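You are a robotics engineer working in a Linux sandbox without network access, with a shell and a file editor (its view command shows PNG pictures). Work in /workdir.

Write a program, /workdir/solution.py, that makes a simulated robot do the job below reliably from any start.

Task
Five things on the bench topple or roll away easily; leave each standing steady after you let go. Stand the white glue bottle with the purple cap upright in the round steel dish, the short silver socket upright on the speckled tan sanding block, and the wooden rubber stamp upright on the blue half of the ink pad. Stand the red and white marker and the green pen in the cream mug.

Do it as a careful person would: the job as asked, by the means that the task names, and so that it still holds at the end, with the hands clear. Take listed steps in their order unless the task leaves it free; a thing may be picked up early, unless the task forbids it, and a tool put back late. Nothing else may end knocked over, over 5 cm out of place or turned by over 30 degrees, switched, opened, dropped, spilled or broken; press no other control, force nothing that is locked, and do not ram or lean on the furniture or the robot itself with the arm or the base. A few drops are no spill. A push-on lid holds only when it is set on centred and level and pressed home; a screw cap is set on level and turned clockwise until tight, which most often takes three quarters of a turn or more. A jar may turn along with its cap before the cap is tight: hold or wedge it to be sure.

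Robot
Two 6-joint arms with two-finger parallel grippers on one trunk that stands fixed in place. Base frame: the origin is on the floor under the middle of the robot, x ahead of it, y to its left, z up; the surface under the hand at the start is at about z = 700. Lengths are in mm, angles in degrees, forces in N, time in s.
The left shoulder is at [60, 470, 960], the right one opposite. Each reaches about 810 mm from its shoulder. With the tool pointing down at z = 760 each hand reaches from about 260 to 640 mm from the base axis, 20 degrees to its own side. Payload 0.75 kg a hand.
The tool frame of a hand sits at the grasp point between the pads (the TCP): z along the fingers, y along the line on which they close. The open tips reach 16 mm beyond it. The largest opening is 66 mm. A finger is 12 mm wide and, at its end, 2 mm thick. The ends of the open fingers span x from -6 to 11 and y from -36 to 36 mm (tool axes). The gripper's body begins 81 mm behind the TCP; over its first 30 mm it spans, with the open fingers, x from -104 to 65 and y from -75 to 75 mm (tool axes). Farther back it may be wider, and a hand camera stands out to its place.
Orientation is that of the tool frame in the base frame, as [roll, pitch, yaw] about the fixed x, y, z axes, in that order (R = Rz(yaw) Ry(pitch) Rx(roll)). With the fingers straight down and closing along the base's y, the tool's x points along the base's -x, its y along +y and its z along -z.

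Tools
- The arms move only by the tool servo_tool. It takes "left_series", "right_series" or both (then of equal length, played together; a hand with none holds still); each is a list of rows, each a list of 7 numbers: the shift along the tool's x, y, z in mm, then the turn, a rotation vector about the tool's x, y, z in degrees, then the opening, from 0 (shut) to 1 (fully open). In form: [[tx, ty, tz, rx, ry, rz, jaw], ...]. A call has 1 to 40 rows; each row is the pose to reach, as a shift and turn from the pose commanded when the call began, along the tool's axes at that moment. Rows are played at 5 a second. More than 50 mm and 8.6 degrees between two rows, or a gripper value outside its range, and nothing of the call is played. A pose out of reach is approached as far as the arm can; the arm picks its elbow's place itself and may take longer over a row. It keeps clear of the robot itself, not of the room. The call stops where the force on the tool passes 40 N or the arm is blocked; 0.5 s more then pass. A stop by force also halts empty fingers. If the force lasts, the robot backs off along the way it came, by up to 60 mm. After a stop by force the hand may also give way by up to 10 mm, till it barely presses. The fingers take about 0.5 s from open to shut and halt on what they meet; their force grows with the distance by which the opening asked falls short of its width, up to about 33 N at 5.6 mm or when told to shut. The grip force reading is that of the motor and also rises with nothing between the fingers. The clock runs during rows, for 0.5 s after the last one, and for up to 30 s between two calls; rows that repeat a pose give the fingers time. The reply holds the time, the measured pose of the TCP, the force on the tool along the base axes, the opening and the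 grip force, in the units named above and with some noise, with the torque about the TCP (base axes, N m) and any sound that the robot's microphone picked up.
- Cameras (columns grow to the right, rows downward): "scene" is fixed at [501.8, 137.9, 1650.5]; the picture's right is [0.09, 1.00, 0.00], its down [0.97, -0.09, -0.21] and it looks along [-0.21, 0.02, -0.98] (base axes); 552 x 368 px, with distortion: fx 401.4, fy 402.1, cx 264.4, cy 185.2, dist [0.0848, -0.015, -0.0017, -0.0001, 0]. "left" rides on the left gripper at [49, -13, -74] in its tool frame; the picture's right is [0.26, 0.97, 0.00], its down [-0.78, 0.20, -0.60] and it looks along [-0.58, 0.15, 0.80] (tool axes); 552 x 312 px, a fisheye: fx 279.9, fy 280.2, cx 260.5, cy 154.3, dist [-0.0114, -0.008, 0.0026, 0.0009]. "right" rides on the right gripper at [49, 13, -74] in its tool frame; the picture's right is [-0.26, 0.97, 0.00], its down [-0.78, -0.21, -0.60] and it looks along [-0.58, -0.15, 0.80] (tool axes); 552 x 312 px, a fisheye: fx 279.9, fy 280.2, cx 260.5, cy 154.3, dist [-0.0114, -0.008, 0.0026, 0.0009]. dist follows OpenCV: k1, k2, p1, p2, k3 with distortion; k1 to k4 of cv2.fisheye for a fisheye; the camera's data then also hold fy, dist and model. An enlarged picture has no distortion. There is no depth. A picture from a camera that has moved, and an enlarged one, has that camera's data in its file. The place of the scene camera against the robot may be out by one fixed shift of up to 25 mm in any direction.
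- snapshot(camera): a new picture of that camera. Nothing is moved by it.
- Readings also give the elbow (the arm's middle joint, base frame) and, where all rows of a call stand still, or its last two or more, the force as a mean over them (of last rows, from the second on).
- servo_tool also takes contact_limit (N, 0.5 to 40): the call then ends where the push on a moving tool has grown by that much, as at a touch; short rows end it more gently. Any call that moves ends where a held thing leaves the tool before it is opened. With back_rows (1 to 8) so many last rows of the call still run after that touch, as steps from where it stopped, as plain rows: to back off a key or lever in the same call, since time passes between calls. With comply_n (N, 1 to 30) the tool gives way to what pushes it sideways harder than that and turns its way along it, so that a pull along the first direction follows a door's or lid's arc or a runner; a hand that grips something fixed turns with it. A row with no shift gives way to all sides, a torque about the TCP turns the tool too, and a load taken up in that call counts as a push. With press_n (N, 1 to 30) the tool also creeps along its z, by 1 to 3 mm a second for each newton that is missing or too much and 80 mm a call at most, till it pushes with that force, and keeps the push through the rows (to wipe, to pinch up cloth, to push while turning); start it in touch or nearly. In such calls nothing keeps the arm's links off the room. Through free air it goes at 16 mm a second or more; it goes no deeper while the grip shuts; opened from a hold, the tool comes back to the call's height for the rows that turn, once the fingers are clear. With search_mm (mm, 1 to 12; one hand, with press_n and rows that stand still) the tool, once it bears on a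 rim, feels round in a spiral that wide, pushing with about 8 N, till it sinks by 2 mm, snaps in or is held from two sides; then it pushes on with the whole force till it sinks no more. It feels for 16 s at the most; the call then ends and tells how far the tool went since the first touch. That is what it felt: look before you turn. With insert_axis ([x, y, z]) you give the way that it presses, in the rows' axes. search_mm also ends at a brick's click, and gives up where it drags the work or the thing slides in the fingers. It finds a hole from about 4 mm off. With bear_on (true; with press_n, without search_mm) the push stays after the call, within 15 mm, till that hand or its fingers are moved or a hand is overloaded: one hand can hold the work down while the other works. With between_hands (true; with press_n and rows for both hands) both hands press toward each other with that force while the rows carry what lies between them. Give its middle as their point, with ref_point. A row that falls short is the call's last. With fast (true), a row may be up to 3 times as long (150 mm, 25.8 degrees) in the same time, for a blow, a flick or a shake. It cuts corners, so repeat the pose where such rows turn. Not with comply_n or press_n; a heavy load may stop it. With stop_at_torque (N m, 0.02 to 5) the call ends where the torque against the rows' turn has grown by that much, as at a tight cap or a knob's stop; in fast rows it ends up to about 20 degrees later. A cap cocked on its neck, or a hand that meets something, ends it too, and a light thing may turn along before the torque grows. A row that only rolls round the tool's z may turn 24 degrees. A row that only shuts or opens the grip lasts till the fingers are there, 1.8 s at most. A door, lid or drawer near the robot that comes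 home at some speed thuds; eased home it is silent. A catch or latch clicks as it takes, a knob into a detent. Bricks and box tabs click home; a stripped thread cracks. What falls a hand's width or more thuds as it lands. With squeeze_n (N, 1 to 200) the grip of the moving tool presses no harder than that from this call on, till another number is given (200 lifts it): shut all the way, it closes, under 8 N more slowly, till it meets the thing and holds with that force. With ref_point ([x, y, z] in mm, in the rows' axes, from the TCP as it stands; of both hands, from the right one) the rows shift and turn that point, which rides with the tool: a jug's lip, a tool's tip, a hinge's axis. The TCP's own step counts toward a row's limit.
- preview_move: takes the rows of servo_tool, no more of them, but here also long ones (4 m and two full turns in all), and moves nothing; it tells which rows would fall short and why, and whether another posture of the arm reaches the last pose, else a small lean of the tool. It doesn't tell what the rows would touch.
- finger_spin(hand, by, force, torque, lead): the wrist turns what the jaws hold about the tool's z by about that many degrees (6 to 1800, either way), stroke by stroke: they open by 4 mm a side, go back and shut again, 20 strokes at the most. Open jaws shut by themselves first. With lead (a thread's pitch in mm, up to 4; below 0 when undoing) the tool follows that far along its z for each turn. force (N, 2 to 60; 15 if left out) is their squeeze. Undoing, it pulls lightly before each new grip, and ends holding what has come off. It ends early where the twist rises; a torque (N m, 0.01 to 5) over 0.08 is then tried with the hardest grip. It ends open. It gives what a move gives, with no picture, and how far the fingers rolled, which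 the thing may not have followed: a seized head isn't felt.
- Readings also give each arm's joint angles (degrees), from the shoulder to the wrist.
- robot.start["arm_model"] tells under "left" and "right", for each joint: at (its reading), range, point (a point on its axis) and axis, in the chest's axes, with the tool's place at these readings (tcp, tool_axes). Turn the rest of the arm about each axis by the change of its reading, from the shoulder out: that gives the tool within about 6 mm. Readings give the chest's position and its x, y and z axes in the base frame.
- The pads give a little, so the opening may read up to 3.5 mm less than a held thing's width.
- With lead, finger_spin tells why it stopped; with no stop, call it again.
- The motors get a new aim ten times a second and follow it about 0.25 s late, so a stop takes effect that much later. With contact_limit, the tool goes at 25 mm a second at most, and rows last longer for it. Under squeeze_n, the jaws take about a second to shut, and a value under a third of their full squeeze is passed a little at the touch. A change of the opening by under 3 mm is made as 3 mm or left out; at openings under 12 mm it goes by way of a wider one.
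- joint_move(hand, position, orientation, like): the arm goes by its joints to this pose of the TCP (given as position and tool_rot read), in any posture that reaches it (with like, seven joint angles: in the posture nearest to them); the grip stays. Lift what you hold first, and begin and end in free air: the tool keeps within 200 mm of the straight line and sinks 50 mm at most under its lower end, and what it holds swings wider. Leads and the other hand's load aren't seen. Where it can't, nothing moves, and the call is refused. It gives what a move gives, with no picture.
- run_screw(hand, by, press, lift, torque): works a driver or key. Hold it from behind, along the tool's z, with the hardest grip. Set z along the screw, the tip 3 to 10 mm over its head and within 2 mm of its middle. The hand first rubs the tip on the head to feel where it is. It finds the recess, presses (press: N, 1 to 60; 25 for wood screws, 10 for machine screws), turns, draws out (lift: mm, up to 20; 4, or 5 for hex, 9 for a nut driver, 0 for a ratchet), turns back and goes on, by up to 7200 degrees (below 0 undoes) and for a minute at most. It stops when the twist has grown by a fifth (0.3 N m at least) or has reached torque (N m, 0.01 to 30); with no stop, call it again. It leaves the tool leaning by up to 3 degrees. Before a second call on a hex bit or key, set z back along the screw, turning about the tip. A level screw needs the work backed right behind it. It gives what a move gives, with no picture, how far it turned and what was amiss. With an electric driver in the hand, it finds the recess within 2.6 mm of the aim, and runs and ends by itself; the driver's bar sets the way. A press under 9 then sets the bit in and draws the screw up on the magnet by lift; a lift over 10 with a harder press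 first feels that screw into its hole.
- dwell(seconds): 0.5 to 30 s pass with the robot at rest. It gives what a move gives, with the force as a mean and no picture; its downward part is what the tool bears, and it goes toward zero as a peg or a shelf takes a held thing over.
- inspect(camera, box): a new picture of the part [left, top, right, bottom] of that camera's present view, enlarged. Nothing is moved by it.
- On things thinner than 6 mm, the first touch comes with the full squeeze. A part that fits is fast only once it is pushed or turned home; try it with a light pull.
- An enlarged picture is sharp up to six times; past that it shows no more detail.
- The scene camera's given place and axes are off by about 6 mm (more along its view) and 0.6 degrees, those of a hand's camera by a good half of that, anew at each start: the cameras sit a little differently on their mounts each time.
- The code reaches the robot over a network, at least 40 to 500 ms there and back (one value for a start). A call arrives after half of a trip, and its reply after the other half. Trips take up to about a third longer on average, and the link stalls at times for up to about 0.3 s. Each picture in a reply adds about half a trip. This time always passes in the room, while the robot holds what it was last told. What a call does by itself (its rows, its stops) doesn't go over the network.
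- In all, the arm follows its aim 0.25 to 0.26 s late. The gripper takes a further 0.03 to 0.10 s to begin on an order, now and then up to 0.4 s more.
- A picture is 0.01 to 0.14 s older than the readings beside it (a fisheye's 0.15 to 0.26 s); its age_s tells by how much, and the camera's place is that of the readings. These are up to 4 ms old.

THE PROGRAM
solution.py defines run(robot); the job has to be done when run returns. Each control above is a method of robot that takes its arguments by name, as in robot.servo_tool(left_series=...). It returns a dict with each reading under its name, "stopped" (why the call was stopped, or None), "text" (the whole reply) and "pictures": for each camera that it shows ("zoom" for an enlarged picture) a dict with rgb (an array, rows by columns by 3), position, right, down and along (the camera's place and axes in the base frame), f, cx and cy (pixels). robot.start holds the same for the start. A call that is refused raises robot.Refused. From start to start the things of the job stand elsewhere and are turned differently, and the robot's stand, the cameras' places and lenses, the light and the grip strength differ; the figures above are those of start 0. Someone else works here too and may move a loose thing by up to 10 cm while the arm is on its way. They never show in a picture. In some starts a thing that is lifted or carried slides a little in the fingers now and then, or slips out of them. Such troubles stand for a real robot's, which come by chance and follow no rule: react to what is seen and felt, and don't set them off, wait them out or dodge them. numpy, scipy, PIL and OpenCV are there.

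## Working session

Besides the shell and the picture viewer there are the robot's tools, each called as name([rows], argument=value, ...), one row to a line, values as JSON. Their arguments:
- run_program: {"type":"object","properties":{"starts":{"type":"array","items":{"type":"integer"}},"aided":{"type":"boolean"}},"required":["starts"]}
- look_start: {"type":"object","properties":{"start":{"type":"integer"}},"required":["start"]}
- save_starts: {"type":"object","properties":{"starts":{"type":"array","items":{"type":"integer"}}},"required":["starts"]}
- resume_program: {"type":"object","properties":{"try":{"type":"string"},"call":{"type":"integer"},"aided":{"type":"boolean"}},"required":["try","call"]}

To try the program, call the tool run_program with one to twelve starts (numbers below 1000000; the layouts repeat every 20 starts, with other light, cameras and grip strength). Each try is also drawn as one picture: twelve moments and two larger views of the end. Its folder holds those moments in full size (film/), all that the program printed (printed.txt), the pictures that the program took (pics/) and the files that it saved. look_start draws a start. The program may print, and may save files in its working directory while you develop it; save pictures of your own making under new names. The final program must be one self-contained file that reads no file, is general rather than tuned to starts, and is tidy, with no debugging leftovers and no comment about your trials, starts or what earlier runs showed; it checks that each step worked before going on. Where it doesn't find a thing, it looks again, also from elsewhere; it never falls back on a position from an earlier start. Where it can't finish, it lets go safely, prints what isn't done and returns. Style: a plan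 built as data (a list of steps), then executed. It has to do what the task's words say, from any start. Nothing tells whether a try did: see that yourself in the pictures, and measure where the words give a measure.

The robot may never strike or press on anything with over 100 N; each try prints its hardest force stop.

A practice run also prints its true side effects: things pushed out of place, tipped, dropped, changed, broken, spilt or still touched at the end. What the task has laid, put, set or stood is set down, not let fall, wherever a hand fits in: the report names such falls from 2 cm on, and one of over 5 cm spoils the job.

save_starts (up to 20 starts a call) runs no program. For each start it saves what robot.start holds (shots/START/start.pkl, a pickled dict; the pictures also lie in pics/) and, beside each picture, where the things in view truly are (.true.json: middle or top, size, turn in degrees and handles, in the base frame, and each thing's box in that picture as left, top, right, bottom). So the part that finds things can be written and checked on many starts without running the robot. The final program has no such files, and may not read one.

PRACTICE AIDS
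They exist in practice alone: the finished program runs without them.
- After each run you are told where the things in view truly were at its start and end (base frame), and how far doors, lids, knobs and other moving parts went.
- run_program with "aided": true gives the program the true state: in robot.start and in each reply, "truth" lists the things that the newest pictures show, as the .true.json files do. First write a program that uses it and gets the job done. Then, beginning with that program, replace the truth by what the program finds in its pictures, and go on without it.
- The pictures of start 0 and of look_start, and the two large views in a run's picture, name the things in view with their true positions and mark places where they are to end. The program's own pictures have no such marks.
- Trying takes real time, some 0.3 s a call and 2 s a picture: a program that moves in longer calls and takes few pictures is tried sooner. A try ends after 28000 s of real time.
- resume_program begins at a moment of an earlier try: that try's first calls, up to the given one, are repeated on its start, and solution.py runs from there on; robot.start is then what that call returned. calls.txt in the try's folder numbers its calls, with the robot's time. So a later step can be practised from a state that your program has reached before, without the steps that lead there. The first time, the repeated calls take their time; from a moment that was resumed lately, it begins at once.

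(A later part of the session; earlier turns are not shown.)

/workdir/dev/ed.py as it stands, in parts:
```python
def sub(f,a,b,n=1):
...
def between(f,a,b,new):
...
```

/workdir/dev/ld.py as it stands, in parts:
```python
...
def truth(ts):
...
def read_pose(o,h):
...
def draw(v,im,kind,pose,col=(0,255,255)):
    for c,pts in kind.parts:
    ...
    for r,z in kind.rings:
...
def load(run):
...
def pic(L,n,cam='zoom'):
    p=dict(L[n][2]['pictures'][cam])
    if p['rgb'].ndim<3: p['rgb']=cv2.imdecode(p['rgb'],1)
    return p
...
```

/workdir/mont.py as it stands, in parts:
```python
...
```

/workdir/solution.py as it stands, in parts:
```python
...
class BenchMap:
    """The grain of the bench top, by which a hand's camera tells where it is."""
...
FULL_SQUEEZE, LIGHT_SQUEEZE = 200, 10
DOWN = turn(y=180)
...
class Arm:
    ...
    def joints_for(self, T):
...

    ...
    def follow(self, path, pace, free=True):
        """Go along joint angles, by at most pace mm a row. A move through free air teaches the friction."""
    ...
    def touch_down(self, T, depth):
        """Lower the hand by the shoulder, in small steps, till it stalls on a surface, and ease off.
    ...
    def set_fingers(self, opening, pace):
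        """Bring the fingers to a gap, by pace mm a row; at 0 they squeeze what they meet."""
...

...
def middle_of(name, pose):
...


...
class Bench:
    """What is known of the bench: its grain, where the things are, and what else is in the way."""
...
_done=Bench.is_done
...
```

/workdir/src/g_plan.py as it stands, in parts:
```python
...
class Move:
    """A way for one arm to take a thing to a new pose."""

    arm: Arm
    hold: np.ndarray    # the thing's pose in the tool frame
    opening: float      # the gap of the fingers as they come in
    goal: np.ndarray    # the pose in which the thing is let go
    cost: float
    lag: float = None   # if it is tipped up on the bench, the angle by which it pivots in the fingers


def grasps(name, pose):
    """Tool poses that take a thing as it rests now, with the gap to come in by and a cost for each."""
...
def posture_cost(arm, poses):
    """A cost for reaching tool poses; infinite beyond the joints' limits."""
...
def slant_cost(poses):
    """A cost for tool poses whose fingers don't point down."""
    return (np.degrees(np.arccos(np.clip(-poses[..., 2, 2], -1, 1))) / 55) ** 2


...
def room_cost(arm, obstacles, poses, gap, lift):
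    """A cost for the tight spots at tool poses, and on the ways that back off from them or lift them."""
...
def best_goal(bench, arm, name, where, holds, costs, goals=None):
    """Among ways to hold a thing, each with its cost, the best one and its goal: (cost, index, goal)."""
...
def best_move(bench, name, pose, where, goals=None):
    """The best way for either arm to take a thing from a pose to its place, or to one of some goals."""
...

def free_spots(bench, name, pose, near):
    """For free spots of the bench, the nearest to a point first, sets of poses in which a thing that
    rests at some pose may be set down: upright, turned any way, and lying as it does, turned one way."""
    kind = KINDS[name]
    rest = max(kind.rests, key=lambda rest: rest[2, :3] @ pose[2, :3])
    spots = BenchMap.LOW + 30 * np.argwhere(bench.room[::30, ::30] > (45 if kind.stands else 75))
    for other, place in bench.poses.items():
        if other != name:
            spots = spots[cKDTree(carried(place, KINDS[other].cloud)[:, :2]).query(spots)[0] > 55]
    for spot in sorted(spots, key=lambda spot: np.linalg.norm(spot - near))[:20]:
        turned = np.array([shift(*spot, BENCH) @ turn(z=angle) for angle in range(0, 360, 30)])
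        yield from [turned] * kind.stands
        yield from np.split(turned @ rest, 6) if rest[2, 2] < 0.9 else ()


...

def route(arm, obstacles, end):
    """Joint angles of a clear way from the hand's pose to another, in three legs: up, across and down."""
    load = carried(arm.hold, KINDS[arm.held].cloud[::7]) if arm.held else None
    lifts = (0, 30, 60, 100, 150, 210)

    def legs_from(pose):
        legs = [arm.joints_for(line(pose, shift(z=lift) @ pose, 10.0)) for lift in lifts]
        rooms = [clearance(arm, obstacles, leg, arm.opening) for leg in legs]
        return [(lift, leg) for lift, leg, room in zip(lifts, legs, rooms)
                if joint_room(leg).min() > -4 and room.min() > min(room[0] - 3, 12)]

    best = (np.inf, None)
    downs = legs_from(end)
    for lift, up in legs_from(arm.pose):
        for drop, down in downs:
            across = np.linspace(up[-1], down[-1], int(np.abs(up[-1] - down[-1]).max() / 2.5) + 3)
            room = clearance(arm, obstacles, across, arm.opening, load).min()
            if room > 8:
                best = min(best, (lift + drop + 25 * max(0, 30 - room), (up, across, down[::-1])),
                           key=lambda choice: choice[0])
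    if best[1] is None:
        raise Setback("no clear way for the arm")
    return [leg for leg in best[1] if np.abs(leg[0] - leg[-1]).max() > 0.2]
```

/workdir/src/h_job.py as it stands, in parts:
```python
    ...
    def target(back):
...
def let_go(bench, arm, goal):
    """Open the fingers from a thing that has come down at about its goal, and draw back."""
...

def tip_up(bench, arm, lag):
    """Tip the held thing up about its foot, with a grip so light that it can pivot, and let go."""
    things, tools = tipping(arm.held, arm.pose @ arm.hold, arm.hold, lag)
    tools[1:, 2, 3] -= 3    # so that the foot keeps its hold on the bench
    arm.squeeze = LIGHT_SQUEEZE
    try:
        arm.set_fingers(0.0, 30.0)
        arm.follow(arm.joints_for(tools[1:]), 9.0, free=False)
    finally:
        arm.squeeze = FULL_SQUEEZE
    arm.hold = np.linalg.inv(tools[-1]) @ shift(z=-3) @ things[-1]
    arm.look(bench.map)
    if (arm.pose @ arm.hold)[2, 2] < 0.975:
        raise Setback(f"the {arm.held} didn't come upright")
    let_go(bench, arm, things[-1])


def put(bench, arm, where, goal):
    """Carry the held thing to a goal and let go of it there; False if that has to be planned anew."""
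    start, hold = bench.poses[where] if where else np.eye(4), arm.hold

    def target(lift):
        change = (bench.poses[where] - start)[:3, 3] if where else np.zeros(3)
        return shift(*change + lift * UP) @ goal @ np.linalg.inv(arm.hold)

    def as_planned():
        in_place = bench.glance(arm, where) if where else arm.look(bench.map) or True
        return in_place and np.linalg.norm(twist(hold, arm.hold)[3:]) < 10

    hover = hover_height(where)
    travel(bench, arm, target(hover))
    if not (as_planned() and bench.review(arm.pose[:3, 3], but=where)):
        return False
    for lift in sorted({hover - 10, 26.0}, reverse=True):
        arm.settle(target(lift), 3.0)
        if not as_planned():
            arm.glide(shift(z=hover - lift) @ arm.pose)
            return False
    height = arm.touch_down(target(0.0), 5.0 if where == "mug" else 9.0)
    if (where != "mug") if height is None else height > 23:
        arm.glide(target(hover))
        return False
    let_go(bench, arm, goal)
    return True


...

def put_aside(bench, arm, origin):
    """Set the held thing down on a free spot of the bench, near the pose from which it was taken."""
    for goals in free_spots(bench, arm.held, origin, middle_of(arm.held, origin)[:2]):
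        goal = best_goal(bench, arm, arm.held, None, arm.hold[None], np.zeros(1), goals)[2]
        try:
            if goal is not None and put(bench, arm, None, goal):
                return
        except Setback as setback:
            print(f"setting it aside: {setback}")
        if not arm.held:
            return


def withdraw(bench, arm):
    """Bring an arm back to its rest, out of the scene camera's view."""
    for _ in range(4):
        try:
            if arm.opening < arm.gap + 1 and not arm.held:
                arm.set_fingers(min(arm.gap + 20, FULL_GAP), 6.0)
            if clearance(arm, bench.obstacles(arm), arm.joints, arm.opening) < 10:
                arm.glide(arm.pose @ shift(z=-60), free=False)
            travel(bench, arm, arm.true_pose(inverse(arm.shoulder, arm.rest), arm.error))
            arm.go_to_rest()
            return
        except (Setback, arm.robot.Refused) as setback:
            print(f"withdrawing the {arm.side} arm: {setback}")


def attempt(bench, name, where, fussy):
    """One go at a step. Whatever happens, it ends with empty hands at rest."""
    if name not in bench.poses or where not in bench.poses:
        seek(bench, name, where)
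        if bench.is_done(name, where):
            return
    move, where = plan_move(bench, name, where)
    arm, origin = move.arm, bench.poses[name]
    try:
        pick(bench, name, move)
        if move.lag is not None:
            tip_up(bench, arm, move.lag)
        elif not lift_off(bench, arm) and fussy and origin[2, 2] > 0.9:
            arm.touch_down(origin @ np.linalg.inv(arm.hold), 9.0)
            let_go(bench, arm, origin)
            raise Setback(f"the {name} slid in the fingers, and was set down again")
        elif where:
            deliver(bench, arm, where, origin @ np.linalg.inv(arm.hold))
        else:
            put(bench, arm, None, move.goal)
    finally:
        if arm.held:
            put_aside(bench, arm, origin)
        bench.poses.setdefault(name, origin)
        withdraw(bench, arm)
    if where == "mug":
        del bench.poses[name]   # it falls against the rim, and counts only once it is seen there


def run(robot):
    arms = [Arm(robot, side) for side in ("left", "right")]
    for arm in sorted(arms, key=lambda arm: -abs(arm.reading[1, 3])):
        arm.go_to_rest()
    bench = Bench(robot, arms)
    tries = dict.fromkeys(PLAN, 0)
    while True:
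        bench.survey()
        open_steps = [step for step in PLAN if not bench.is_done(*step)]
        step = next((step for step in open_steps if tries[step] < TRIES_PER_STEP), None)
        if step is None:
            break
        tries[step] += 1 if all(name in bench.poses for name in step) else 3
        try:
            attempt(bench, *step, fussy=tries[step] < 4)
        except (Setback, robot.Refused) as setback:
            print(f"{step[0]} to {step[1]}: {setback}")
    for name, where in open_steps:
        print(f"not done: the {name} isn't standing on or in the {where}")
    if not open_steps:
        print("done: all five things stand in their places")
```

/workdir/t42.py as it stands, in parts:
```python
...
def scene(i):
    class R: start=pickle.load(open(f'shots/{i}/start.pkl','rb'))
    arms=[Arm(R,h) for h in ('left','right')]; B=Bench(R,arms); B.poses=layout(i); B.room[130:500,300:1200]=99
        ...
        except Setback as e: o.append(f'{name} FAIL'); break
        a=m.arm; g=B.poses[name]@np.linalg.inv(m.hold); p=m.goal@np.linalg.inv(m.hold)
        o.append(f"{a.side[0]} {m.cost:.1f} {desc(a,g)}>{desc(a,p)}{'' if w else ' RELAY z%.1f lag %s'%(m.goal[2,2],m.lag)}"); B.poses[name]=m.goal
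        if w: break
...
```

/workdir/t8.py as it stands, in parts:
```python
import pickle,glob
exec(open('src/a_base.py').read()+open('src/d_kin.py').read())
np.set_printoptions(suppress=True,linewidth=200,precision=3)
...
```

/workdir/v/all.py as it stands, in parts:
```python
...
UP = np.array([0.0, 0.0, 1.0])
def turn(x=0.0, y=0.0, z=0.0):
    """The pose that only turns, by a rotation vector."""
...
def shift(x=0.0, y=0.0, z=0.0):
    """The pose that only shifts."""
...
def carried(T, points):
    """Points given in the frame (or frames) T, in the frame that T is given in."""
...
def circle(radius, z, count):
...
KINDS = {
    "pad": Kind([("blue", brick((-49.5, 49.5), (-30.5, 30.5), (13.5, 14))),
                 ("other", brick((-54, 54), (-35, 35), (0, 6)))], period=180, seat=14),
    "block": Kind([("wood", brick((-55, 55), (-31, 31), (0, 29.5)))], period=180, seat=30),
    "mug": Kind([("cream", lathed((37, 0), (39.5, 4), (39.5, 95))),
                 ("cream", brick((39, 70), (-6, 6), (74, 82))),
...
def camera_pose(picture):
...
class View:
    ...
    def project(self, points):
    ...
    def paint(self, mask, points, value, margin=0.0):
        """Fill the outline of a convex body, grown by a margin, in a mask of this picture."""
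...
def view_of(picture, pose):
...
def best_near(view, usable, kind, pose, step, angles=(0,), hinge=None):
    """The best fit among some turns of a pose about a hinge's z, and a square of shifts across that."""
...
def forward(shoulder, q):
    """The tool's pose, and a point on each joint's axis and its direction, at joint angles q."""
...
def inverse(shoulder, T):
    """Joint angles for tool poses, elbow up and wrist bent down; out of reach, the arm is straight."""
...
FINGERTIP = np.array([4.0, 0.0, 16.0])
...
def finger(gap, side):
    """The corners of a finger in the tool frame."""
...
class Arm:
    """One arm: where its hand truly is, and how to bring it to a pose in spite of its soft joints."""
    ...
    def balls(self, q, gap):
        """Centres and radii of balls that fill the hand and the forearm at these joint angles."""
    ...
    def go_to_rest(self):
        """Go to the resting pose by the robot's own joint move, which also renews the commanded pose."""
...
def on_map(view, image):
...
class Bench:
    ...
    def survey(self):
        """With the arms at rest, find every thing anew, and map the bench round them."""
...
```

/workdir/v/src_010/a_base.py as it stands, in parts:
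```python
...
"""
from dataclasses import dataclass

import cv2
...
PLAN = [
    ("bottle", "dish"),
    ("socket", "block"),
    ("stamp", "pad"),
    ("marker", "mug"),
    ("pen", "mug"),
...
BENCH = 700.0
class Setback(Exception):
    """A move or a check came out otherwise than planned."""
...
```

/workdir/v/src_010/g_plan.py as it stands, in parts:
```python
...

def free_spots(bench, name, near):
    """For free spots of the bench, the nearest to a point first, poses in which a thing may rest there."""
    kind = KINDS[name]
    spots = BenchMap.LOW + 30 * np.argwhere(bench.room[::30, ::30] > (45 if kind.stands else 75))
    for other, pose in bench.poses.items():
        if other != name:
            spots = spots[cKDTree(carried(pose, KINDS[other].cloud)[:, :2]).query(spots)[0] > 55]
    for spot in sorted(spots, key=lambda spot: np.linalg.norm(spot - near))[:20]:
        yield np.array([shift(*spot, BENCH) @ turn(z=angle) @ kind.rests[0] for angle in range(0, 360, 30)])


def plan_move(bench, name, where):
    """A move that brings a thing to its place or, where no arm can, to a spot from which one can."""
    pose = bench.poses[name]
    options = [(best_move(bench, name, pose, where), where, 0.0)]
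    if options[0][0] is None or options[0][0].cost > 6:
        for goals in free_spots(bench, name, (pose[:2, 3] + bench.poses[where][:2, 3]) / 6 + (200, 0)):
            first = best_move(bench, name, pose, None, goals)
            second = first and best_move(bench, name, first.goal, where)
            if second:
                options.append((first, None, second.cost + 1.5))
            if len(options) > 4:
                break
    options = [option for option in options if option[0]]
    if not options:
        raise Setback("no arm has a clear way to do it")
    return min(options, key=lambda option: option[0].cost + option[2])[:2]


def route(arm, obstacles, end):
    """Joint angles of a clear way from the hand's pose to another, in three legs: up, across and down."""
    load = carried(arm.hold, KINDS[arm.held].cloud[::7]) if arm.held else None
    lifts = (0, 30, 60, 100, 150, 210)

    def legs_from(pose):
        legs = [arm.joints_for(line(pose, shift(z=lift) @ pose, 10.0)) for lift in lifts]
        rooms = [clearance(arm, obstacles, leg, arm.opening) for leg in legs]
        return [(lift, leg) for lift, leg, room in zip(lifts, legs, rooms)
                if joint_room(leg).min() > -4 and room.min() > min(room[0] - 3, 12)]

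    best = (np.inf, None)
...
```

View /workdir/runs/012_start16/film.png

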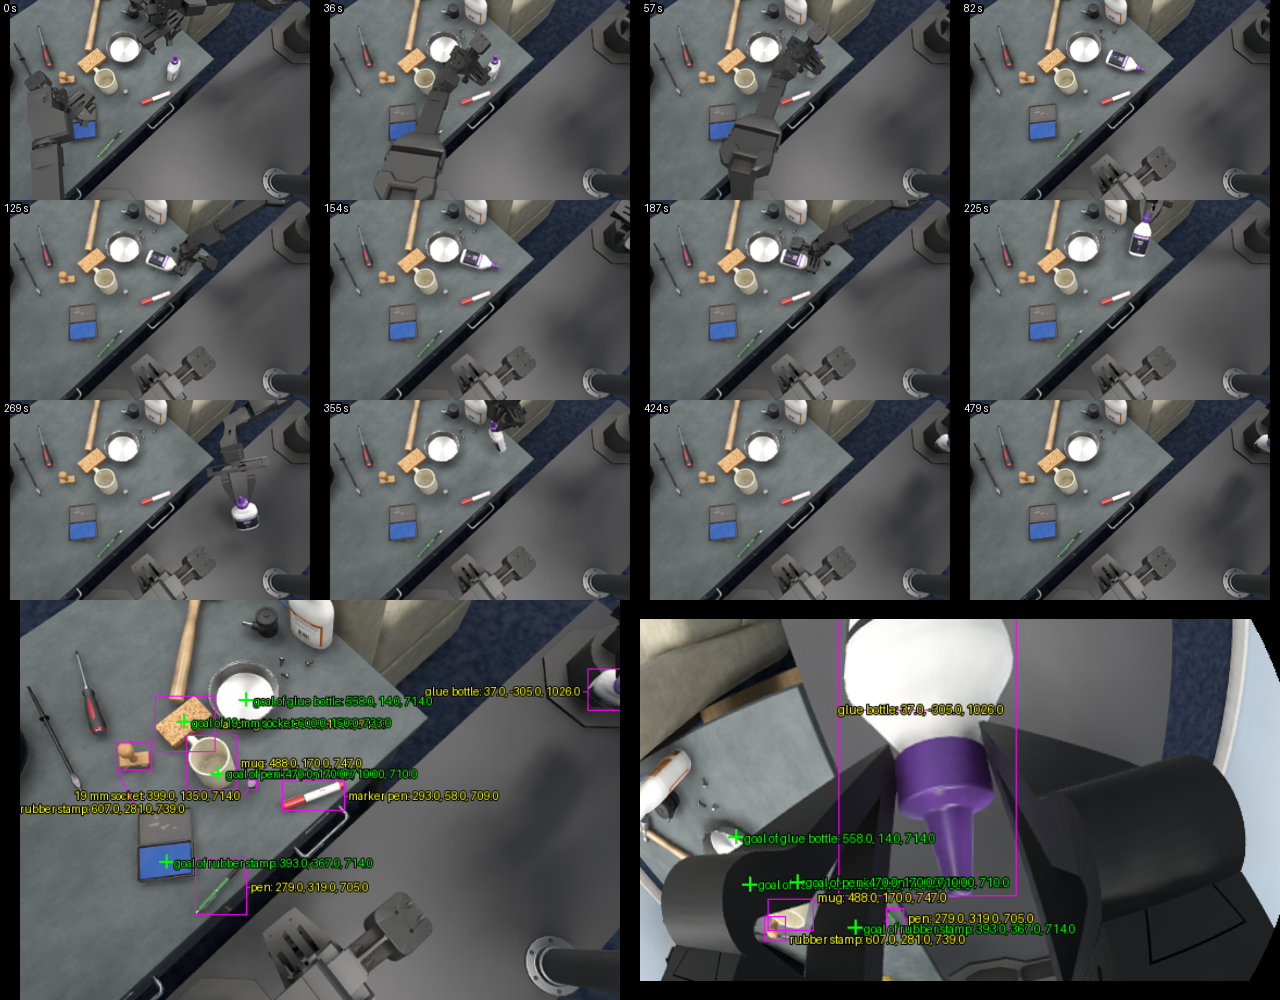

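```bash
cd /workdir && python3 - <<'E'
exec(open('dev/ld.py').read())
L=load('012_start16')
for n in list(range(23,28))+list(range(50,67))+[82,86]:
    c,k,o=L[n]; T=truth(o.get('truth',[]))
    s=''
    if 'right_position' in o:
        P=read_pose(o,'right'); q=inverse(np.array([60,-470,960.]),P); pts=forward(np.array([60,-470,960.]),q)[1]
        s=f"gap {o['right_finger_gap']} grip {o['right_grip_force']} tcp {P[:3,3].round()} slant {np.degrees(np.arccos(-P[2,2])):.0f} elbow {pts[2].round()} wrist {pts[3].round()}"
    print(n,c,s,T.get('bottle'))
E
```

```text
23 servo_tool gap 28.9 grip 31.0 tcp [319. -99. 724.] slant 8 elbow [ 188. -269. 1152.] wrist [ 291. -106.  922.] (array([371., -76., 721.]), 113.0, 90)
24 servo_tool gap 28.9 grip 30.4 tcp [319. -99. 724.] slant 8 elbow [ 188. -269. 1152.] wrist [ 291. -106.  922.] (array([371., -76., 721.]), 113.0, 90)
25 servo_tool gap 29.2 grip 10.8 tcp [319. -99. 725.] slant 8 elbow [ 188. -269. 1152.] wrist [ 292. -106.  922.] (array([371., -76., 721.]), 113.0, 90)
26 servo_tool gap 17.2 grip 0.0 tcp [380. -71. 822.] slant 26 elbow [ 171. -299. 1188.] wrist [ 299. -101. 1002.] (array([394., -66., 721.]), 119.0, 90)
27 servo_tool gap 0.0 grip 23.5 tcp [380. -70. 854.] slant 25 elbow [ 163. -311. 1200.] wrist [ 299. -100. 1035.] (array([394., -66., 721.]), 119.0, 90)
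50 servo_tool gap 28.9 grip 31.5 tcp [349. -92. 727.] slant 8 elbow [ 203. -270. 1142.] wrist [ 322. -101.  925.] (array([394., -66., 721.]), 119.0, 90)
51 servo_tool gap 28.9 grip 31.3 tcp [349. -92. 727.] slant 8 elbow [ 203. -269. 1142.] wrist [ 323. -101.  925.] (array([395., -66., 721.]), 119.0, 90)
52 servo_tool gap 29.2 grip 10.8 tcp [349. -92. 727.] slant 8 elbow [ 203. -269. 1142.] wrist [ 323. -101.  925.] (array([395., -66., 721.]), 119.0, 90)
53 servo_tool gap 29.2 grip 11.0 tcp [458. -30. 842.] slant 33 elbow [ 201. -286. 1159.] wrist [ 360.  -80. 1009.] (array([469., -28., 789.]), 122.0, 4)
54 servo_tool gap 29.2 grip 10.9 tcp [484. -14. 842.] slant 38 elbow [ 212. -277. 1142.] wrist [ 375.  -70. 1000.] (array([483., -19., 789.]), 125.0, 17)
55 inspect  (array([483., -19., 789.]), 125.0, 17)
56 servo_tool gap 28.9 grip 32.3 tcp [486. -14. 872.] slant 38 elbow [ 207. -284. 1153.] wrist [ 377.  -69. 1030.] (array([485., -19., 819.]), 125.0, 17)
57 servo_tool gap 28.9 grip 31.5 tcp [ 410. -153.  822.] slant 18 elbow [ 245. -342. 1167.] wrist [ 455. -195. 1012.] (array([ 385., -167.,  779.]), 159.0, 44)
58 servo_tool gap 28.9 grip 31.8 tcp [ 383. -182.  965.] slant 82 elbow [ 264. -412. 1181.] wrist [ 490. -348.  994.] (array([ 368., -149.,  935.]), -144.0, 36)
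59 servo_tool gap 28.9 grip 31.4 tcp [ 385. -184.  971.] slant 83 elbow [ 264. -414. 1181.] wrist [ 491. -352.  994.] (array([ 372., -150.,  941.]), -145.0, 36)
60 servo_tool gap 28.9 grip 31.6 tcp [ 386. -184.  901.] slant 84 elbow [ 296. -406. 1143.] wrist [ 491. -353.  921.] (array([ 374., -151.,  869.]), -145.0, 34)
61 servo_tool gap 28.9 grip 31.1 tcp [ 386. -184.  899.] slant 84 elbow [ 297. -406. 1143.] wrist [ 491. -353.  921.] (array([ 373., -151.,  867.]), -145.0, 34)
62 servo_tool gap 28.9 grip 32.2 tcp [ 353. -186.  871.] slant 85 elbow [ 298. -401. 1139.] wrist [ 459. -355.  890.] (array([ 342., -152.,  839.]), -145.0, 34)
63 inspect  (array([ 342., -152.,  838.]), -145.0, 34)
64 inspect  (array([ 342., -152.,  837.]), -145.0, 34)
65 servo_tool gap 28.9 grip 31.3 tcp [ 355. -184.  862.] slant 85 elbow [ 303. -399. 1131.] wrist [ 460. -353.  880.] (array([ 344., -150.,  830.]), -145.0, 34)
66 inspect  (array([ 344., -149.,  830.]), -145.0, 34)
82 inspect  (array([358.,  65., 841.]), -175.0, 34)
86 servo_tool gap 28.9 grip 31.8 tcp [  46. -279. 1084.] slant 1 elbow [  67. -578. 1246.] wrist [  47. -281. 1284.] (array([  39., -309., 1038.]), -171.0, 43)
```

```bash
cd /workdir && python3 - <<'E'
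exec(open('dev/ld.py').read())
ims=[]
for i in (16,15,17,19,2,12):
    S=pickle.load(open(f'shots/{i}/start.pkl','rb')); p=S['pictures']['scene']; v=view_of(p,camera_pose(p)); im=p['rgb'][:,:,::-1].copy()
    for x in range(0,900,100):
        for y in range(-700,701,100):
            u=v.project(np.array([x,y,700.])).astype(int); cv2.circle(im,u,2 if y else 3,(0,255,255) if x==300 else (0,0,255),-1)
    cv2.putText(im,str(i),(3,14),0,.5,(0,255,255),1); ims.append(im)
cv2.imwrite('v/m.png',np.vstack([np.hstack(ims[i:i+2]) for i in (0,2,4)]))
E
```

```text
(no output)
```

View /workdir/v/m.png

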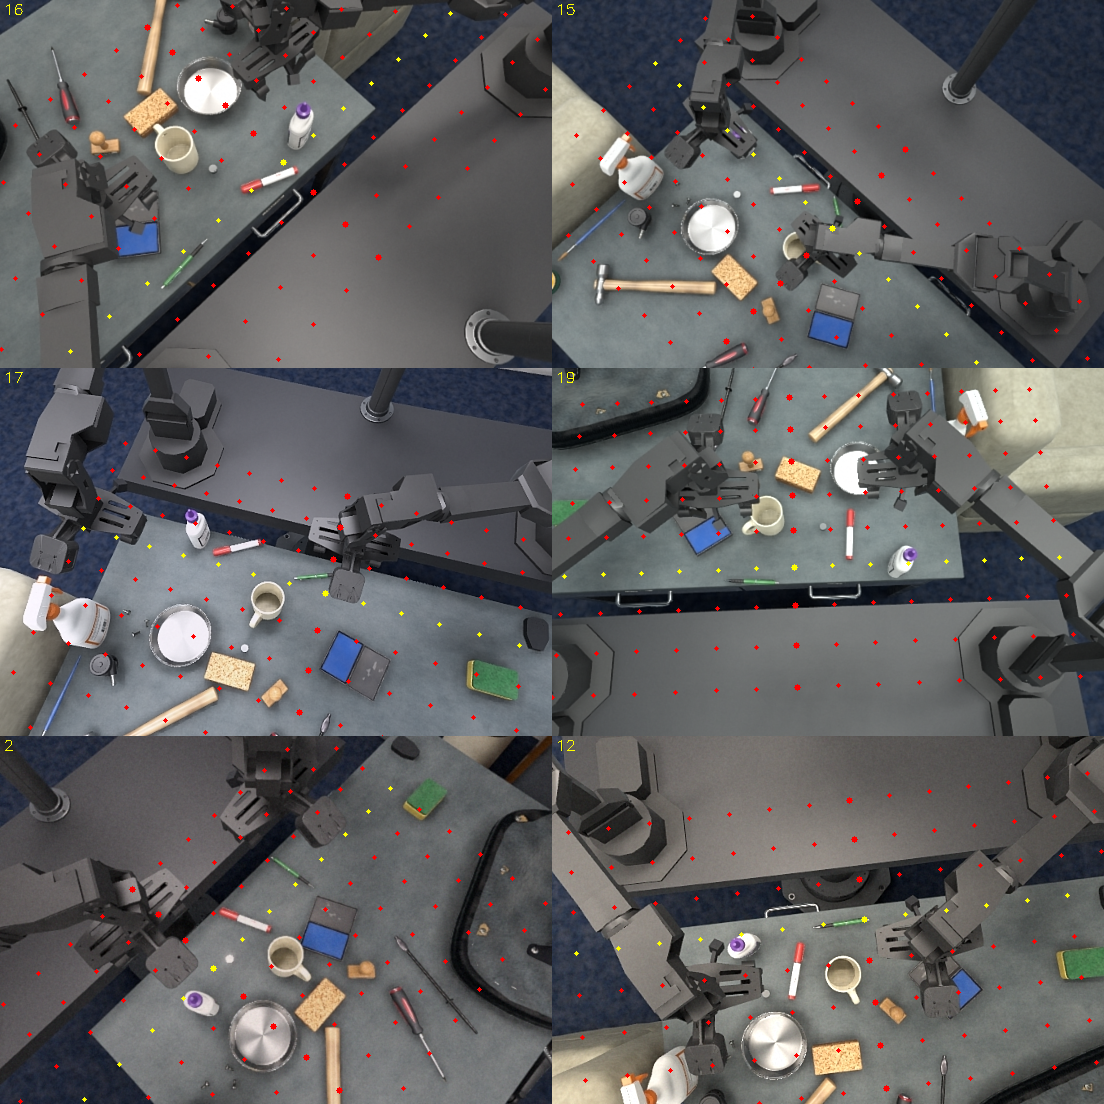

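```bash
cd /workdir && cat > t43.py <<'E'
exec(open('dev/ld.py').read())
L=load(sys.argv[1]); ims=[]
for n in map(int,sys.argv[2:]):
    p=pic(L,n); st=L[n][2]['state']; tool=st['pose']; v=view_of(p,tool@st['lens']); name=st['held'] or 'bottle'; kind=KINDS[name]
    pose=tool@st['hold'] if st['held'] else st['poses'][name]
    im=p['rgb'][:,:,::-1].copy(); draw(v,im,kind,pose)
    for side in(-1,1): v.paint(v.open,carried(tool,finger(st['gap'],side)),0,2.0)
    if st['held']:
        hinge=tool@shift(*FINGERTIP-5*UP)@turn(x=90)
        print(n,[(a,round(best_near(v,v.open,kind,pose,2.0,[a],hinge).score,2)) for a in range(-60,61,6)],truth(L[n][2]['truth']).get(name),np.degrees(np.arccos(pose[2,2])))
    ims.append(cv2.resize(im,(630,420)))
while len(ims)%2: ims.append(ims[0]*0)
cv2.imwrite('v/m.png',np.vstack([np.hstack(ims[i:i+2]) for i in range(0,len(ims),2)]))
E
python3 t43.py 012_start16 22 49 55 63 | sed 's/np.float[0-9]*//g'
```

```text
55 [(-60, (0.0)), (-54, (0.16)), (-48, (0.59)), (-42, (0.7)), (-36, (0.73)), (-30, (0.74)), (-24, (0.74)), (-18, (0.79)), (-12, (0.77)), (-6, (0.78)), (0, (0.76)), (6, (0.73)), (12, (0.71)), (18, (0.71)), (24, (0.7)), (30, (0.65)), (36, (0.57)), (42, (0.51)), (48, (0.44)), (54, (0.42)), (60, (0.37))] (array([483., -19., 789.]), 125.0, 17) 48.376228794422744
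63 [(-60, (0.0)), (-54, (0.28)), (-48, (0.58)), (-42, (0.68)), (-36, (0.73)), (-30, (0.72)), (-24, (0.7)), (-18, (0.69)), (-12, (0.7)), (-6, (0.73)), (0, (0.67)), (6, (0.63)), (12, (0.61)), (18, (0.6)), (24, (0.58)), (30, (0.55)), (36, (0.5)), (42, (0.46)), (48, (0.41)), (54, (0.39)), (60, (0.32))] (array([ 342., -152.,  838.]), -145.0, 34) 1.1206621945507487
```

View /workdir/v/m.png

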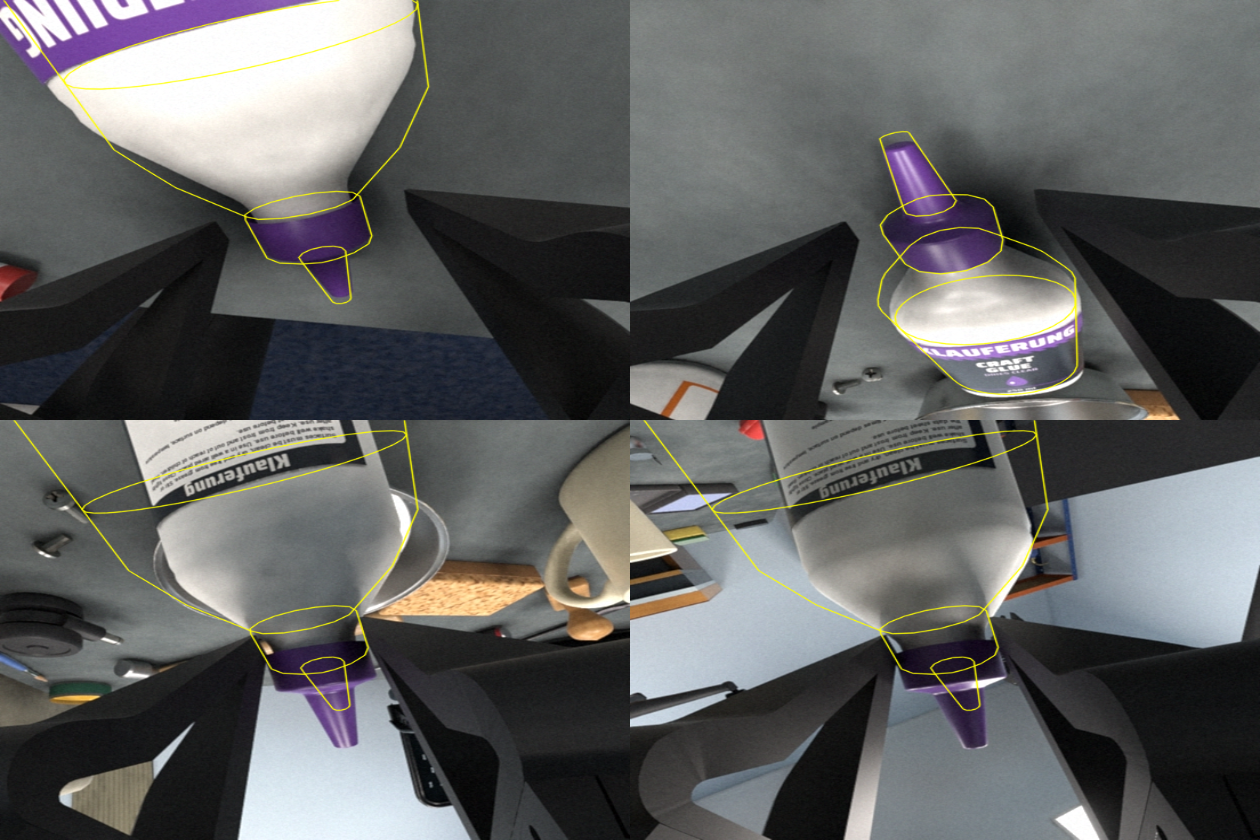

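```bash
cd /workdir && python3 - <<'E'
exec(open('/workdir/dev/ed.py').read())
g='src/g_plan.py'
sub(g,"    lag: float = None   # if it is tipped up on the bench, the angle by which it pivots in the fingers","    way: np.ndarray = None      # the tool's poses, if the thing isn't carried but tipped up on the bench")
between(g,'def free_spots','def route','''def free_spots(bench, name, near):
    """For each of some free spots of the bench, the nearest to a point first, frames turned all ways."""
    spots = BenchMap.LOW + 30 * np.argwhere(bench.room[::30, ::30] > (45 if KINDS[name].stands else 75))
    for other, pose in bench.poses.items():
        if other != name:
            spots = spots[cKDTree(carried(pose, KINDS[other].cloud)[:, :2]).query(spots)[0] > 55]
    return [np.array([shift(*spot, BENCH) @ turn(z=angle) for angle in range(0, 360, 30)])
            for spot in sorted(spots, key=lambda spot: np.linalg.norm(spot - near))[:20]]


def rest_of(name, pose):
    """The way of resting that is most like a pose."""
    return max(KINDS[name].rests, key=lambda rest: rest[2, :3] @ pose[2, :3])


def tipping_moves(bench, name):
    """Moves that draw a lying thing clear of the others, and tip it up about the edge of its foot.
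    The hand may lag behind its turn, as its top pivots between the fingers."""
    kind, pose, parts = KINDS[name], bench.poses[name], np.linspace(0, 1, 19)
    edge, top = shift(y=-kind.lying[0][2, 3]), shift(z=kind.grips[0])
    arc = np.array([edge @ turn(x=-90 * part) @ np.linalg.inv(edge) for part in parts])
    for arm in bench.arms:
        obstacles = bench.obstacles(arm, [name])
        for pull in range(0, 100, 15):
            things = pose @ shift(z=pull) @ arc
            if obstacles.query(carried(things[-1], kind.cloud))[0].min() > 20:
                break
        for tool, opening, cost in zip(*grasps(name, pose)):
            for lag in (0, 20, 40, 60, 90) if abs(tool[2, 1]) < 0.01 else ():
                pivots = np.array([turn(x=lag * part) for part in parts])
                way = np.array([tool, *things[1:] @ top @ pivots[1:] @ np.linalg.inv(pose @ top) @ tool])
                total = cost + lag / 60 + posture_cost(arm, way).max() + slant_cost(way[-1])
                if np.isfinite(total):
                    total += room_cost(arm, obstacles, way[[0, 1, 6, 12, 18]], opening, 0.0).max()
                    yield Move(arm, np.linalg.inv(tool) @ pose, opening, things[-1], total, way)


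def relays(bench, name, where):
    """Moves that bring a thing to a free spot, upright or lying as it does, from which it can go on."""
    pose = bench.poses[name]
    for frames in free_spots(bench, name, (pose[:2, 3] + bench.poses[where][:2, 3]) / 6 + (200, 0)):
        lying = np.split(frames @ rest_of(name, pose), 6) if pose[2, 2] < 0.9 else []
        for goals in [frames] * KINDS[name].stands + lying:
            first = best_move(bench, name, pose, None, goals)
            second = first and best_move(bench, name, first.goal, where)
            if second:
                yield replace(first, cost=first.cost + second.cost + 1.5)


def plan_move(bench, name, where):
    """A move that brings a thing to its place, or else (with None for the place) nearer to that."""
    pose, direct = bench.poses[name], None
    if pose[2, 2] < 0.9 and KINDS[name].load > 0.1:     # too heavy to be held level by its top
        moves = list(tipping_moves(bench, name))
    else:
        direct = best_move(bench, name, pose, where)
        moves = [direct] if direct and direct.cost < 6 else [direct, *islice(relays(bench, name, where), 8)]
    move = min(filter(None, moves), key=lambda move: move.cost, default=None)
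    if move is None or move.cost == np.inf:
        raise Setback("no arm has a clear way to do it")
    return move, where if move is direct else None


''')
sub(g,'''    return (np.degrees(np.arccos(np.clip(-poses[..., 2, 2], -1, 1))) / 55) ** 2
''','''    slant = np.degrees(np.arccos(np.clip(-poses[..., 2, 2], -1, 1)))
    return np.where(slant < 76, (slant / 55) ** 2, np.inf)
''')
sub('src/a_base.py',"from dataclasses import dataclass\n","from dataclasses import dataclass, replace\nfrom itertools import islice\n")
h='src/h_job.py'
between(h,'def tip_up','def put(','''def tip_up(bench, arm, move):
    """Tip the held thing up on the bench, with a grip so light that it can pivot, and let go."""
    way = shift(z=-3) @ arm.pose @ np.linalg.inv(move.way[0]) @ move.way[1:]   # low, so that its foot stays put
    arm.squeeze, arm.hold = LIGHT_SQUEEZE, np.linalg.inv(move.way[-1]) @ move.goal
    try:
        arm.set_fingers(0.0, 30.0)
        arm.follow(arm.joints_for(way), 9.0, free=False)
        let_go(bench, arm, move.goal)
    finally:
        arm.squeeze, arm.held = FULL_SQUEEZE, None


''')
sub(h,'''        if move.lag is not None:
            tip_up(bench, arm, move.lag)''','''        if move.way is not None:
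            tip_up(bench, arm, move)''')
between(h,'def put_aside','def withdraw','''def put_aside(bench, arm, origin):
    """Set the held thing down on a free spot near its origin: upright, or as it lay, or else as it hangs."""
    name, hanging = arm.held, DOWN @ arm.hold
    hanging = shift(*-middle_of(name, hanging)[:2], -carried(hanging, KINDS[name].cloud)[:, 2].min()) @ hanging
    for rest in KINDS[name].rests[0], rest_of(name, origin), hanging:
        for frames in free_spots(bench, name, middle_of(name, origin)[:2]):
            cost, _, goal = best_goal(bench, arm, name, None, arm.hold[None], np.zeros(1), frames @ rest)
            try:
                if cost < 3:
                    put(bench, arm, None, goal)
            except Setback as setback:
                print(f"setting it aside: {setback}")
            if not arm.held:
                return


''')
sub(h,'''    height = arm.touch_down(target(0.0), 5.0 if where == "mug" else 9.0)
    if (where != "mug") if height is None else height > 23:
''','''    height = arm.touch_down(target(0.0), {"mug": 5.0, None: 35.0}.get(where, 9.0))
    if where and (where != "mug" if height is None else height > 23):
''')
sub(h,"        if step is None:\n","        if step is None or any(arm.held for arm in arms):\n")
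E
sed -i "s/ lag %s'%(m.goal\[2,2\],m.lag)/'%m.goal[2,2]/; s/p=m.goal@np.linalg.inv(m.hold)$/p=m.goal@np.linalg.inv(m.hold) if m.way is None else m.way[-1]/" t42.py
cat > dev/only.py <<'E'

import sys as _sys
ONLY=("bottle",)
PLAN_=list(PLAN); _done=Bench.is_done
def _is(b,n,w): return _done(b,n,w) or (n not in ONLY and _sys._getframe(1).f_code.co_name in('<listcomp>','run') and 'step' in _sys._getframe(1).f_locals)
Bench.is_done=_is
E
python3 t42.py bottle 0 > v/a.txt &  python3 t42.py bottle 0 1 > v/b.txt; wait; cat v/a.txt v/b.txt | cut -c1-90; ./build.sh dev; cat dev/only.py >> solution.py
```

```text
0 [366. -52. 721.] -89 r 2.2 t30 m14>t30 m21 RELAY z1.0 | l 1.5 t44 m21>t44 m14 0
1 [ 373. -100.  721.] 143 r 1.3 t30 m12>t-20 m21 RELAY z1.0 | r 1.6 t44 m22>t44 m14 0
2 [275. -76. 721.] -116 bottle FAIL 0
3 [ 331. -305.  721.] 174 r 1.8 t-23 m31>t-23 m36 RELAY z1.0 | r 0.0 t4 m34>t4 m31 0
4 [ 364. -143.  721.] -84 r 1.5 t30 m19>t-0 m22 RELAY z1.0 | r 0.6 t34 m16>t34 m18 0
5 [ 553. -109.  721.] 14 r 4.0 t45 m3>t45 m13 RELAY z1.0 | l 3.5 t54 m7>t54 m10 0
6 [ 386. -249.  721.] -145 r 1.5 t0 m17>t0 m27 RELAY z1.0 | r 0.6 t34 m21>t34 m18 0
7 [ 410. -332.  721.] 86 r 1.5 t0 m24>t-30 m39 RELAY z1.0 | r 0.1 t14 m19>t14 m29 0
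8 [ 508. -114.  721.] -39 bottle FAIL 0
9 [ 387. -237.  721.] 52 r 1.9 t8 m21>t8 m26 RELAY z1.0 | r 0.1 t14 m17>t14 m29 0
10 [ 317. -416.  721.] -97 r 1.2 t-30 m21>t20 m18 RELAY z1.0 | r 0.0 t4 m30>t4 m35 0
11 [ 343. -338.  721.] 57 r 2.3 t-7 m8>t-8 m12 RELAY z1.0 | r 0.1 t4 m14>t4 m35 0
12 [ 352. -309.  721.] -40 r 1.2 t-30 m22>t20 m33 RELAY z1.0 | r 0.1 t14 m17>t14 m29 1
13 [342. -97. 721.] 91 r 1.6 t0 m14>t-30 m25 RELAY z1.0 | r 1.2 t34 m43>t34 m16 0
14 [ 277. -395.  721.] 81 r 1.2 t-30 m30>t20 m13 RELAY z1.0 | r 0.2 t4 m11>t4 m31 0
15 [ 353. -370.  721.] -46 r 1.2 t-30 m24>t20 m26 RELAY z1.0 | r 0.0 t4 m25>t4 m31 1
16 [414. -96. 721.] 115 r 1.8 t15 m12>t15 m31 RELAY z1.0 | r 1.6 t44 m20>t44 m14 0
17 [ 302. -410.  721.] 161 r 1.8 t-15 m17>t-15 m44 RELAY z1.0 | r 0.0 t4 m32>t4 m38 0
18 [ 371. -288.  721.] 94 r 2.6 t15 m23>t-35 m36 RELAY z1.0 | r 0.0 t4 m31>t4 m31 1
19 [ 410. -287.  721.] 121 r 1.2 t-30 m22>t20 m37 RELAY z1.0 | r 0.2 t14 m24>t14 m24 1
0 [407. -57. 721.] 57 r 2.4 t23 m11>t23 m14 RELAY z1.0 | r 1.7 t44 m24>t44 m13 0
1 [396. -45. 721.] 104 r 2.3 t-23 m9>t-23 m35 RELAY z1.0 | r 1.6 t44 m21>t44 m13 0
2 [ 363. -101.  721.] 73 r 3.5 t-15 m14>t-15 m23 RELAY z1.0 | r 0.7 t34 m36>t34 m18 0
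3 [ 351. -315.  721.] 4 r 1.8 t8 m11>t8 m14 RELAY z1.0 | r 0.0 t4 m15>t4 m31 0
4 [380. -36. 721.] -97 r 2.4 t-23 m12>t-23 m19 RELAY z1.0 | r 0.5 t34 m15>t34 m19 0
5 [ 557. -108.  721.] -160 r 4.4 t53 m9>t53 m7 RELAY z1.0 | r 6.8 t54 m6>t54 m25 RELAY z1.
6 [ 376. -126.  721.] 152 r 1.3 t23 m20>t-7 m23 RELAY z1.0 | r 0.6 t34 m22>t34 m18 0
7 [ 470. -328.  721.] 145 r 1.4 t-30 m22>t0 m27 RELAY z1.0 | r 0.1 t14 m34>t14 m29 0
8 [ 390. -103.  721.] -91 r 1.9 t23 m15>t23 m23 RELAY z1.0 | l 1.5 t44 m22>t44 m16 0
9 [ 347. -312.  721.] 3 r 1.4 t-23 m20>t8 m14 RELAY z1.0 | r 0.2 t14 m15>t14 m29 0
10 [ 337. -380.  721.] 121 r 1.3 t23 m20>t-28 m42 RELAY z1.0 | r 0.0 t4 m31>t4 m35 0
11 [ 382. -401.  721.] 71 r 1.9 t-8 m12>t-38 m27 RELAY z1.0 | r 0.0 t4 m26>t4 m35 0
12 [ 317. -294.  721.] -100 r 1.5 t-30 m15>t20 m10 RELAY z1.0 | r 0.1 t14 m21>t14 m29 0
13 [ 480. -112.  721.] 135 bottle FAIL 0
14 [ 325. -392.  721.] -160 r 1.6 t-15 m22>t-15 m37 RELAY z1.0 | r 0.0 t4 m36>t4 m31 0
15 [ 366. -438.  721.] -44 r 1.1 t-30 m21>t20 m17 RELAY z1.0 | r 0.0 t4 m19>t4 m31 0
16 [384. -54. 721.] -165 r 2.5 t8 m20>t8 m13 RELAY z1.0 | l 1.4 t44 m17>t44 m15 0
17 [ 321. -393.  721.] 153 r 2.4 t-8 m10>t-38 m27 RELAY z1.0 | r 0.0 t4 m33>t4 m38 0
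18 [ 372. -318.  721.] -34 r 2.3 t8 m27>t-23 m30 RELAY z1.0 | r 0.0 t4 m30>t4 m31 1
19 [ 343. -223.  721.] 9 r 2.2 t-15 m18>t15 m21 RELAY z1.0 | r 0.2 t14 m17>t14 m24 0
1747 solution.py
```

resume_program(try="010_start16", call=33, aided=true)

```text
start 16: the program ran to its end; ended at 127 s after 86 calls; force stops 0; side effects: wood glue tipped; wood glue was dropped, not set down; glue bottle was let fall 15 cm into its place; picture: runs/013_start16/film.png
truly, at the start (base frame, mm): glue bottle middle [323.0, -65.0, 787.0], turned 107.0 degrees; screw dish top [550.0, 10.0, 714.0], turned -90.0 degrees; 19 mm socket middle [399.0, 135.0, 714.0], turned -86.0 degrees; sanding block middle [600.0, 150.0, 715.0], turned -90.0 degrees; rubber stamp middle [607.0, 281.0, 739.0], turned -125.0 degrees; ink pad top [393.0, 367.0, 714.0], turned -126.0 degrees; marker pen middle [293.0, 58.0, 709.0], turned 69.0 degrees; mug middle [488.0, 170.0, 747.0], turned 0.0 degrees; pen middle [279.0, 319.0, 705.0], turned -84.0 degrees; ink pad middle [422.0, 346.0, 708.0], turned -126.0 degrees; steel parts dish middle [550.0, 10.0, 721.0], turned -90.0 degrees; spare plate screw middle [544.0, -92.0, 704.0], turned -70.0 degrees; spray bottle middle [580.0, -210.0, 835.0], turned 10.0 degrees; spare plate screw middle [528.0, -154.0, 704.0], turned 170.0 degrees; spare plate screw middle [574.0, -108.0, 704.0], turned 40.0 degrees; parts drawer middle [417.0, 80.0, 591.0], slid to 0.0 (shut 0.0, open 330.0)
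truly, at the end (base frame, mm): glue bottle middle [371.0, -77.0, 721.0], turned 114.0 degrees; screw dish top [550.0, 10.0, 714.0], turned -90.0 degrees; 19 mm socket middle [399.0, 135.0, 714.0], turned -86.0 degrees; sanding block middle [600.0, 150.0, 715.0], turned -90.0 degrees; rubber stamp middle [607.0, 281.0, 739.0], turned -125.0 degrees; ink pad top [393.0, 367.0, 714.0], turned -126.0 degrees; marker pen middle [293.0, 58.0, 709.0], turned 69.0 degrees; mug middle [488.0, 170.0, 747.0], turned 0.0 degrees; pen middle [279.0, 319.0, 705.0], turned -84.0 degrees
truly, parts that move: parts drawer slides from 0 (shut) to 330 (open) mm: 0 at the start, 0 to 0 on the way, 0 at the end
bottle to dish: no arm has a clear way to do it
bottle to dish: no arm has a clear way to do it
bottle to dish: no arm has a clear way to do it
bottle to dish: no arm has a clear way to do it
bottle to dish: no arm has a clear way to do it
bottle to dish: no arm has a clear way to do it
bottle to dish: no arm has a clear way to do it
bottle to dish: no arm has a clear way to do it
bottle to dish: no arm has a clear way to do it
not done: the bottle isn't standing on or in the dish
calls 82 time 83.7 real 157
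```

```bash
cd /workdir && cat > dev/rp.py <<'E'
exec(open('/workdir/dev/ld.py').read())
class Replay:
    """answers the calls from a log, in order"""
    class Refused(Exception): pass
    def __init__(s,L): s.L=L; s.n=0; s.start=L[0][2]
    def __getattr__(s,name):
        def g(**k):
            s.n+=1; c,kk,o=s.L[s.n]; assert c==name,(s.n,c,name)
            return {**o,'pictures':{cam:pic(s.L,s.n,cam) for cam in o.get('pictures',{})}}
        return g
def first_bench(run):
    R=Replay(load(run)); arms=[Arm(R,h) for h in('left','right')]
    for a in sorted(arms,key=lambda a:-abs(a.reading[1,3])): a.go_to_rest()
    B=Bench(R,arms); B.survey(); return B
E
cat > t44.py <<'E'
exec(open('dev/rp.py').read())
B=first_bench('013_start16'); name='bottle'; kind=KINDS[name]; pose=B.poses[name]; print(middle_of(name,pose),pose[:3,2])
edge=shift(y=-21); up=edge@turn(x=-90)@np.linalg.inv(edge); arm=B.arms[1]; ob=B.obstacles(arm,[name])
for pull in range(0,100,15):
    P=carried(pose@shift(z=pull)@up,kind.cloud); d,i=ob.query(P); print(pull,d.min().round(),ob.data[i[d.argmin()]])
print([(round(m.cost,1)) for m in tipping_moves(B,name)])
for tool,op,c in zip(*grasps(name,pose)):
    if abs(tool[2,1])<.01 and np.isfinite(posture_cost(arm,tool)):
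        q=arm.joints_for(tool); cs,r=arm.balls(q,op); d,i=ob.query(cs); k=(d-r).argmin(); print(q.round(),(d-r)[k].round(),k,ob.data[i[k]].round())
E
python3 t44.py
```

```text
[368.44 -84.61 721.  ] [-0.91 -0.42  0.  ]
0 2.0 [485.9  -29.67 735.  ]
15 13.0 [420.   -18.   721.58]
30 6.0 [420.   -18.   721.58]
45 6.0 [408.   -24.   720.79]
60 5.0 [396.   -30.   719.99]
75 5.0 [384.   -36.   717.58]
90 6.0 [372. -42. 716.]
[np.float64(inf), np.float64(inf), np.float64(inf), np.float64(inf), np.float64(inf), np.float64(inf), np.float64(inf), np.float64(inf), np.float64(inf), np.float64(inf), np.float64(inf), np.float64(inf), np.float64(inf), np.float64(inf), np.float64(inf), np.float64(inf), np.float64(inf), np.float64(inf), np.float64(inf), np.float64(inf), np.float64(inf), np.float64(inf), np.float64(inf), np.float64(inf), np.float64(inf)]
[ 63.  36. 117. -84.  18. -62.] -20.0 21 [ 182. -153.  790.]
[  60.   36.  113.  -47.   18. -101.] -15.0 21 [ 182. -153.  801.]
[  58.   37.  108.  -21.   24. -129.] -4.0 21 [ 182. -153.  824.]
[  56.   38.  103.   -7.   33. -143.] 4.0 1 [318. -84. 726.]
[  55.   41.   97.    0.   43. -150.] 3.0 1 [318. -84. 726.]
[  53.   44.   90.    4.   53. -155.] 3.0 1 [318. -84. 726.]
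[  51.   48.   82.    7.   63. -158.] 2.0 1 [318. -84. 726.]
[  50.   53.   74.   10.   74. -159.] 2.0 1 [318. -84. 726.]
[  49.   58.   65.   12.   85. -160.] 2.0 1 [318. -84. 726.]
[49. 60. 62. 12. 86. 20.] 1.0 7 [318. -84. 726.]
[50. 54. 71. 10. 75. 21.] 1.0 7 [318. -84. 726.]
[51. 49. 80.  7. 64. 22.] 1.0 7 [318. -84. 726.]
[52. 45. 88.  4. 54. 25.] 2.0 7 [318. -84. 726.]
[54. 42. 95. -0. 44. 29.] 2.0 7 [318. -84. 726.]
[ 56.  39. 101.  -7.  34.  36.] 2.0 7 [318. -84. 726.]
[ 58.  37. 107. -19.  25.  50.] 3.0 7 [318. -84. 726.]
[ 60.  36. 112. -44.  18.  75.] 3.0 7 [318. -84. 726.]
[ 62.  36. 116. -81.  18. 113.] 4.0 7 [318. -84. 726.]
[  64.   37.  120. -108.   24.  142.] 4.0 7 [318. -84. 726.]
[  66.   39.  122. -121.   33.  157.] -8.0 25 [ 182. -167.  835.]
```

```bash
cd /workdir && cat > t45.py <<'E'
exec(open('dev/rp.py').read())
ims=[]
for run in sys.argv[1:]:
    B=first_bench(run); v=B.first_view; im=on_map(v,v.rgb)[:,:,::-1].copy()
    for p in B.clutter:
        if p[2]<740: cv2.circle(im,(p[:2]-BenchMap.LOW).astype(int)[::-1],1,(0,0,255),-1)
    y=int(B.poses['mug'][1,3])+750; ims.append(im[40:560,max(y-380,0):max(y-380,0)+700])
while len(ims)%2: ims.append(ims[0]*0)
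cv2.imwrite('v/m.png',np.vstack([np.hstack(ims[i:i+2]) for i in range(0,len(ims),2)]))
E
python3 t45.py 013_start16 011_start36 011_start38 011_start43
```

```text
(no output)
```

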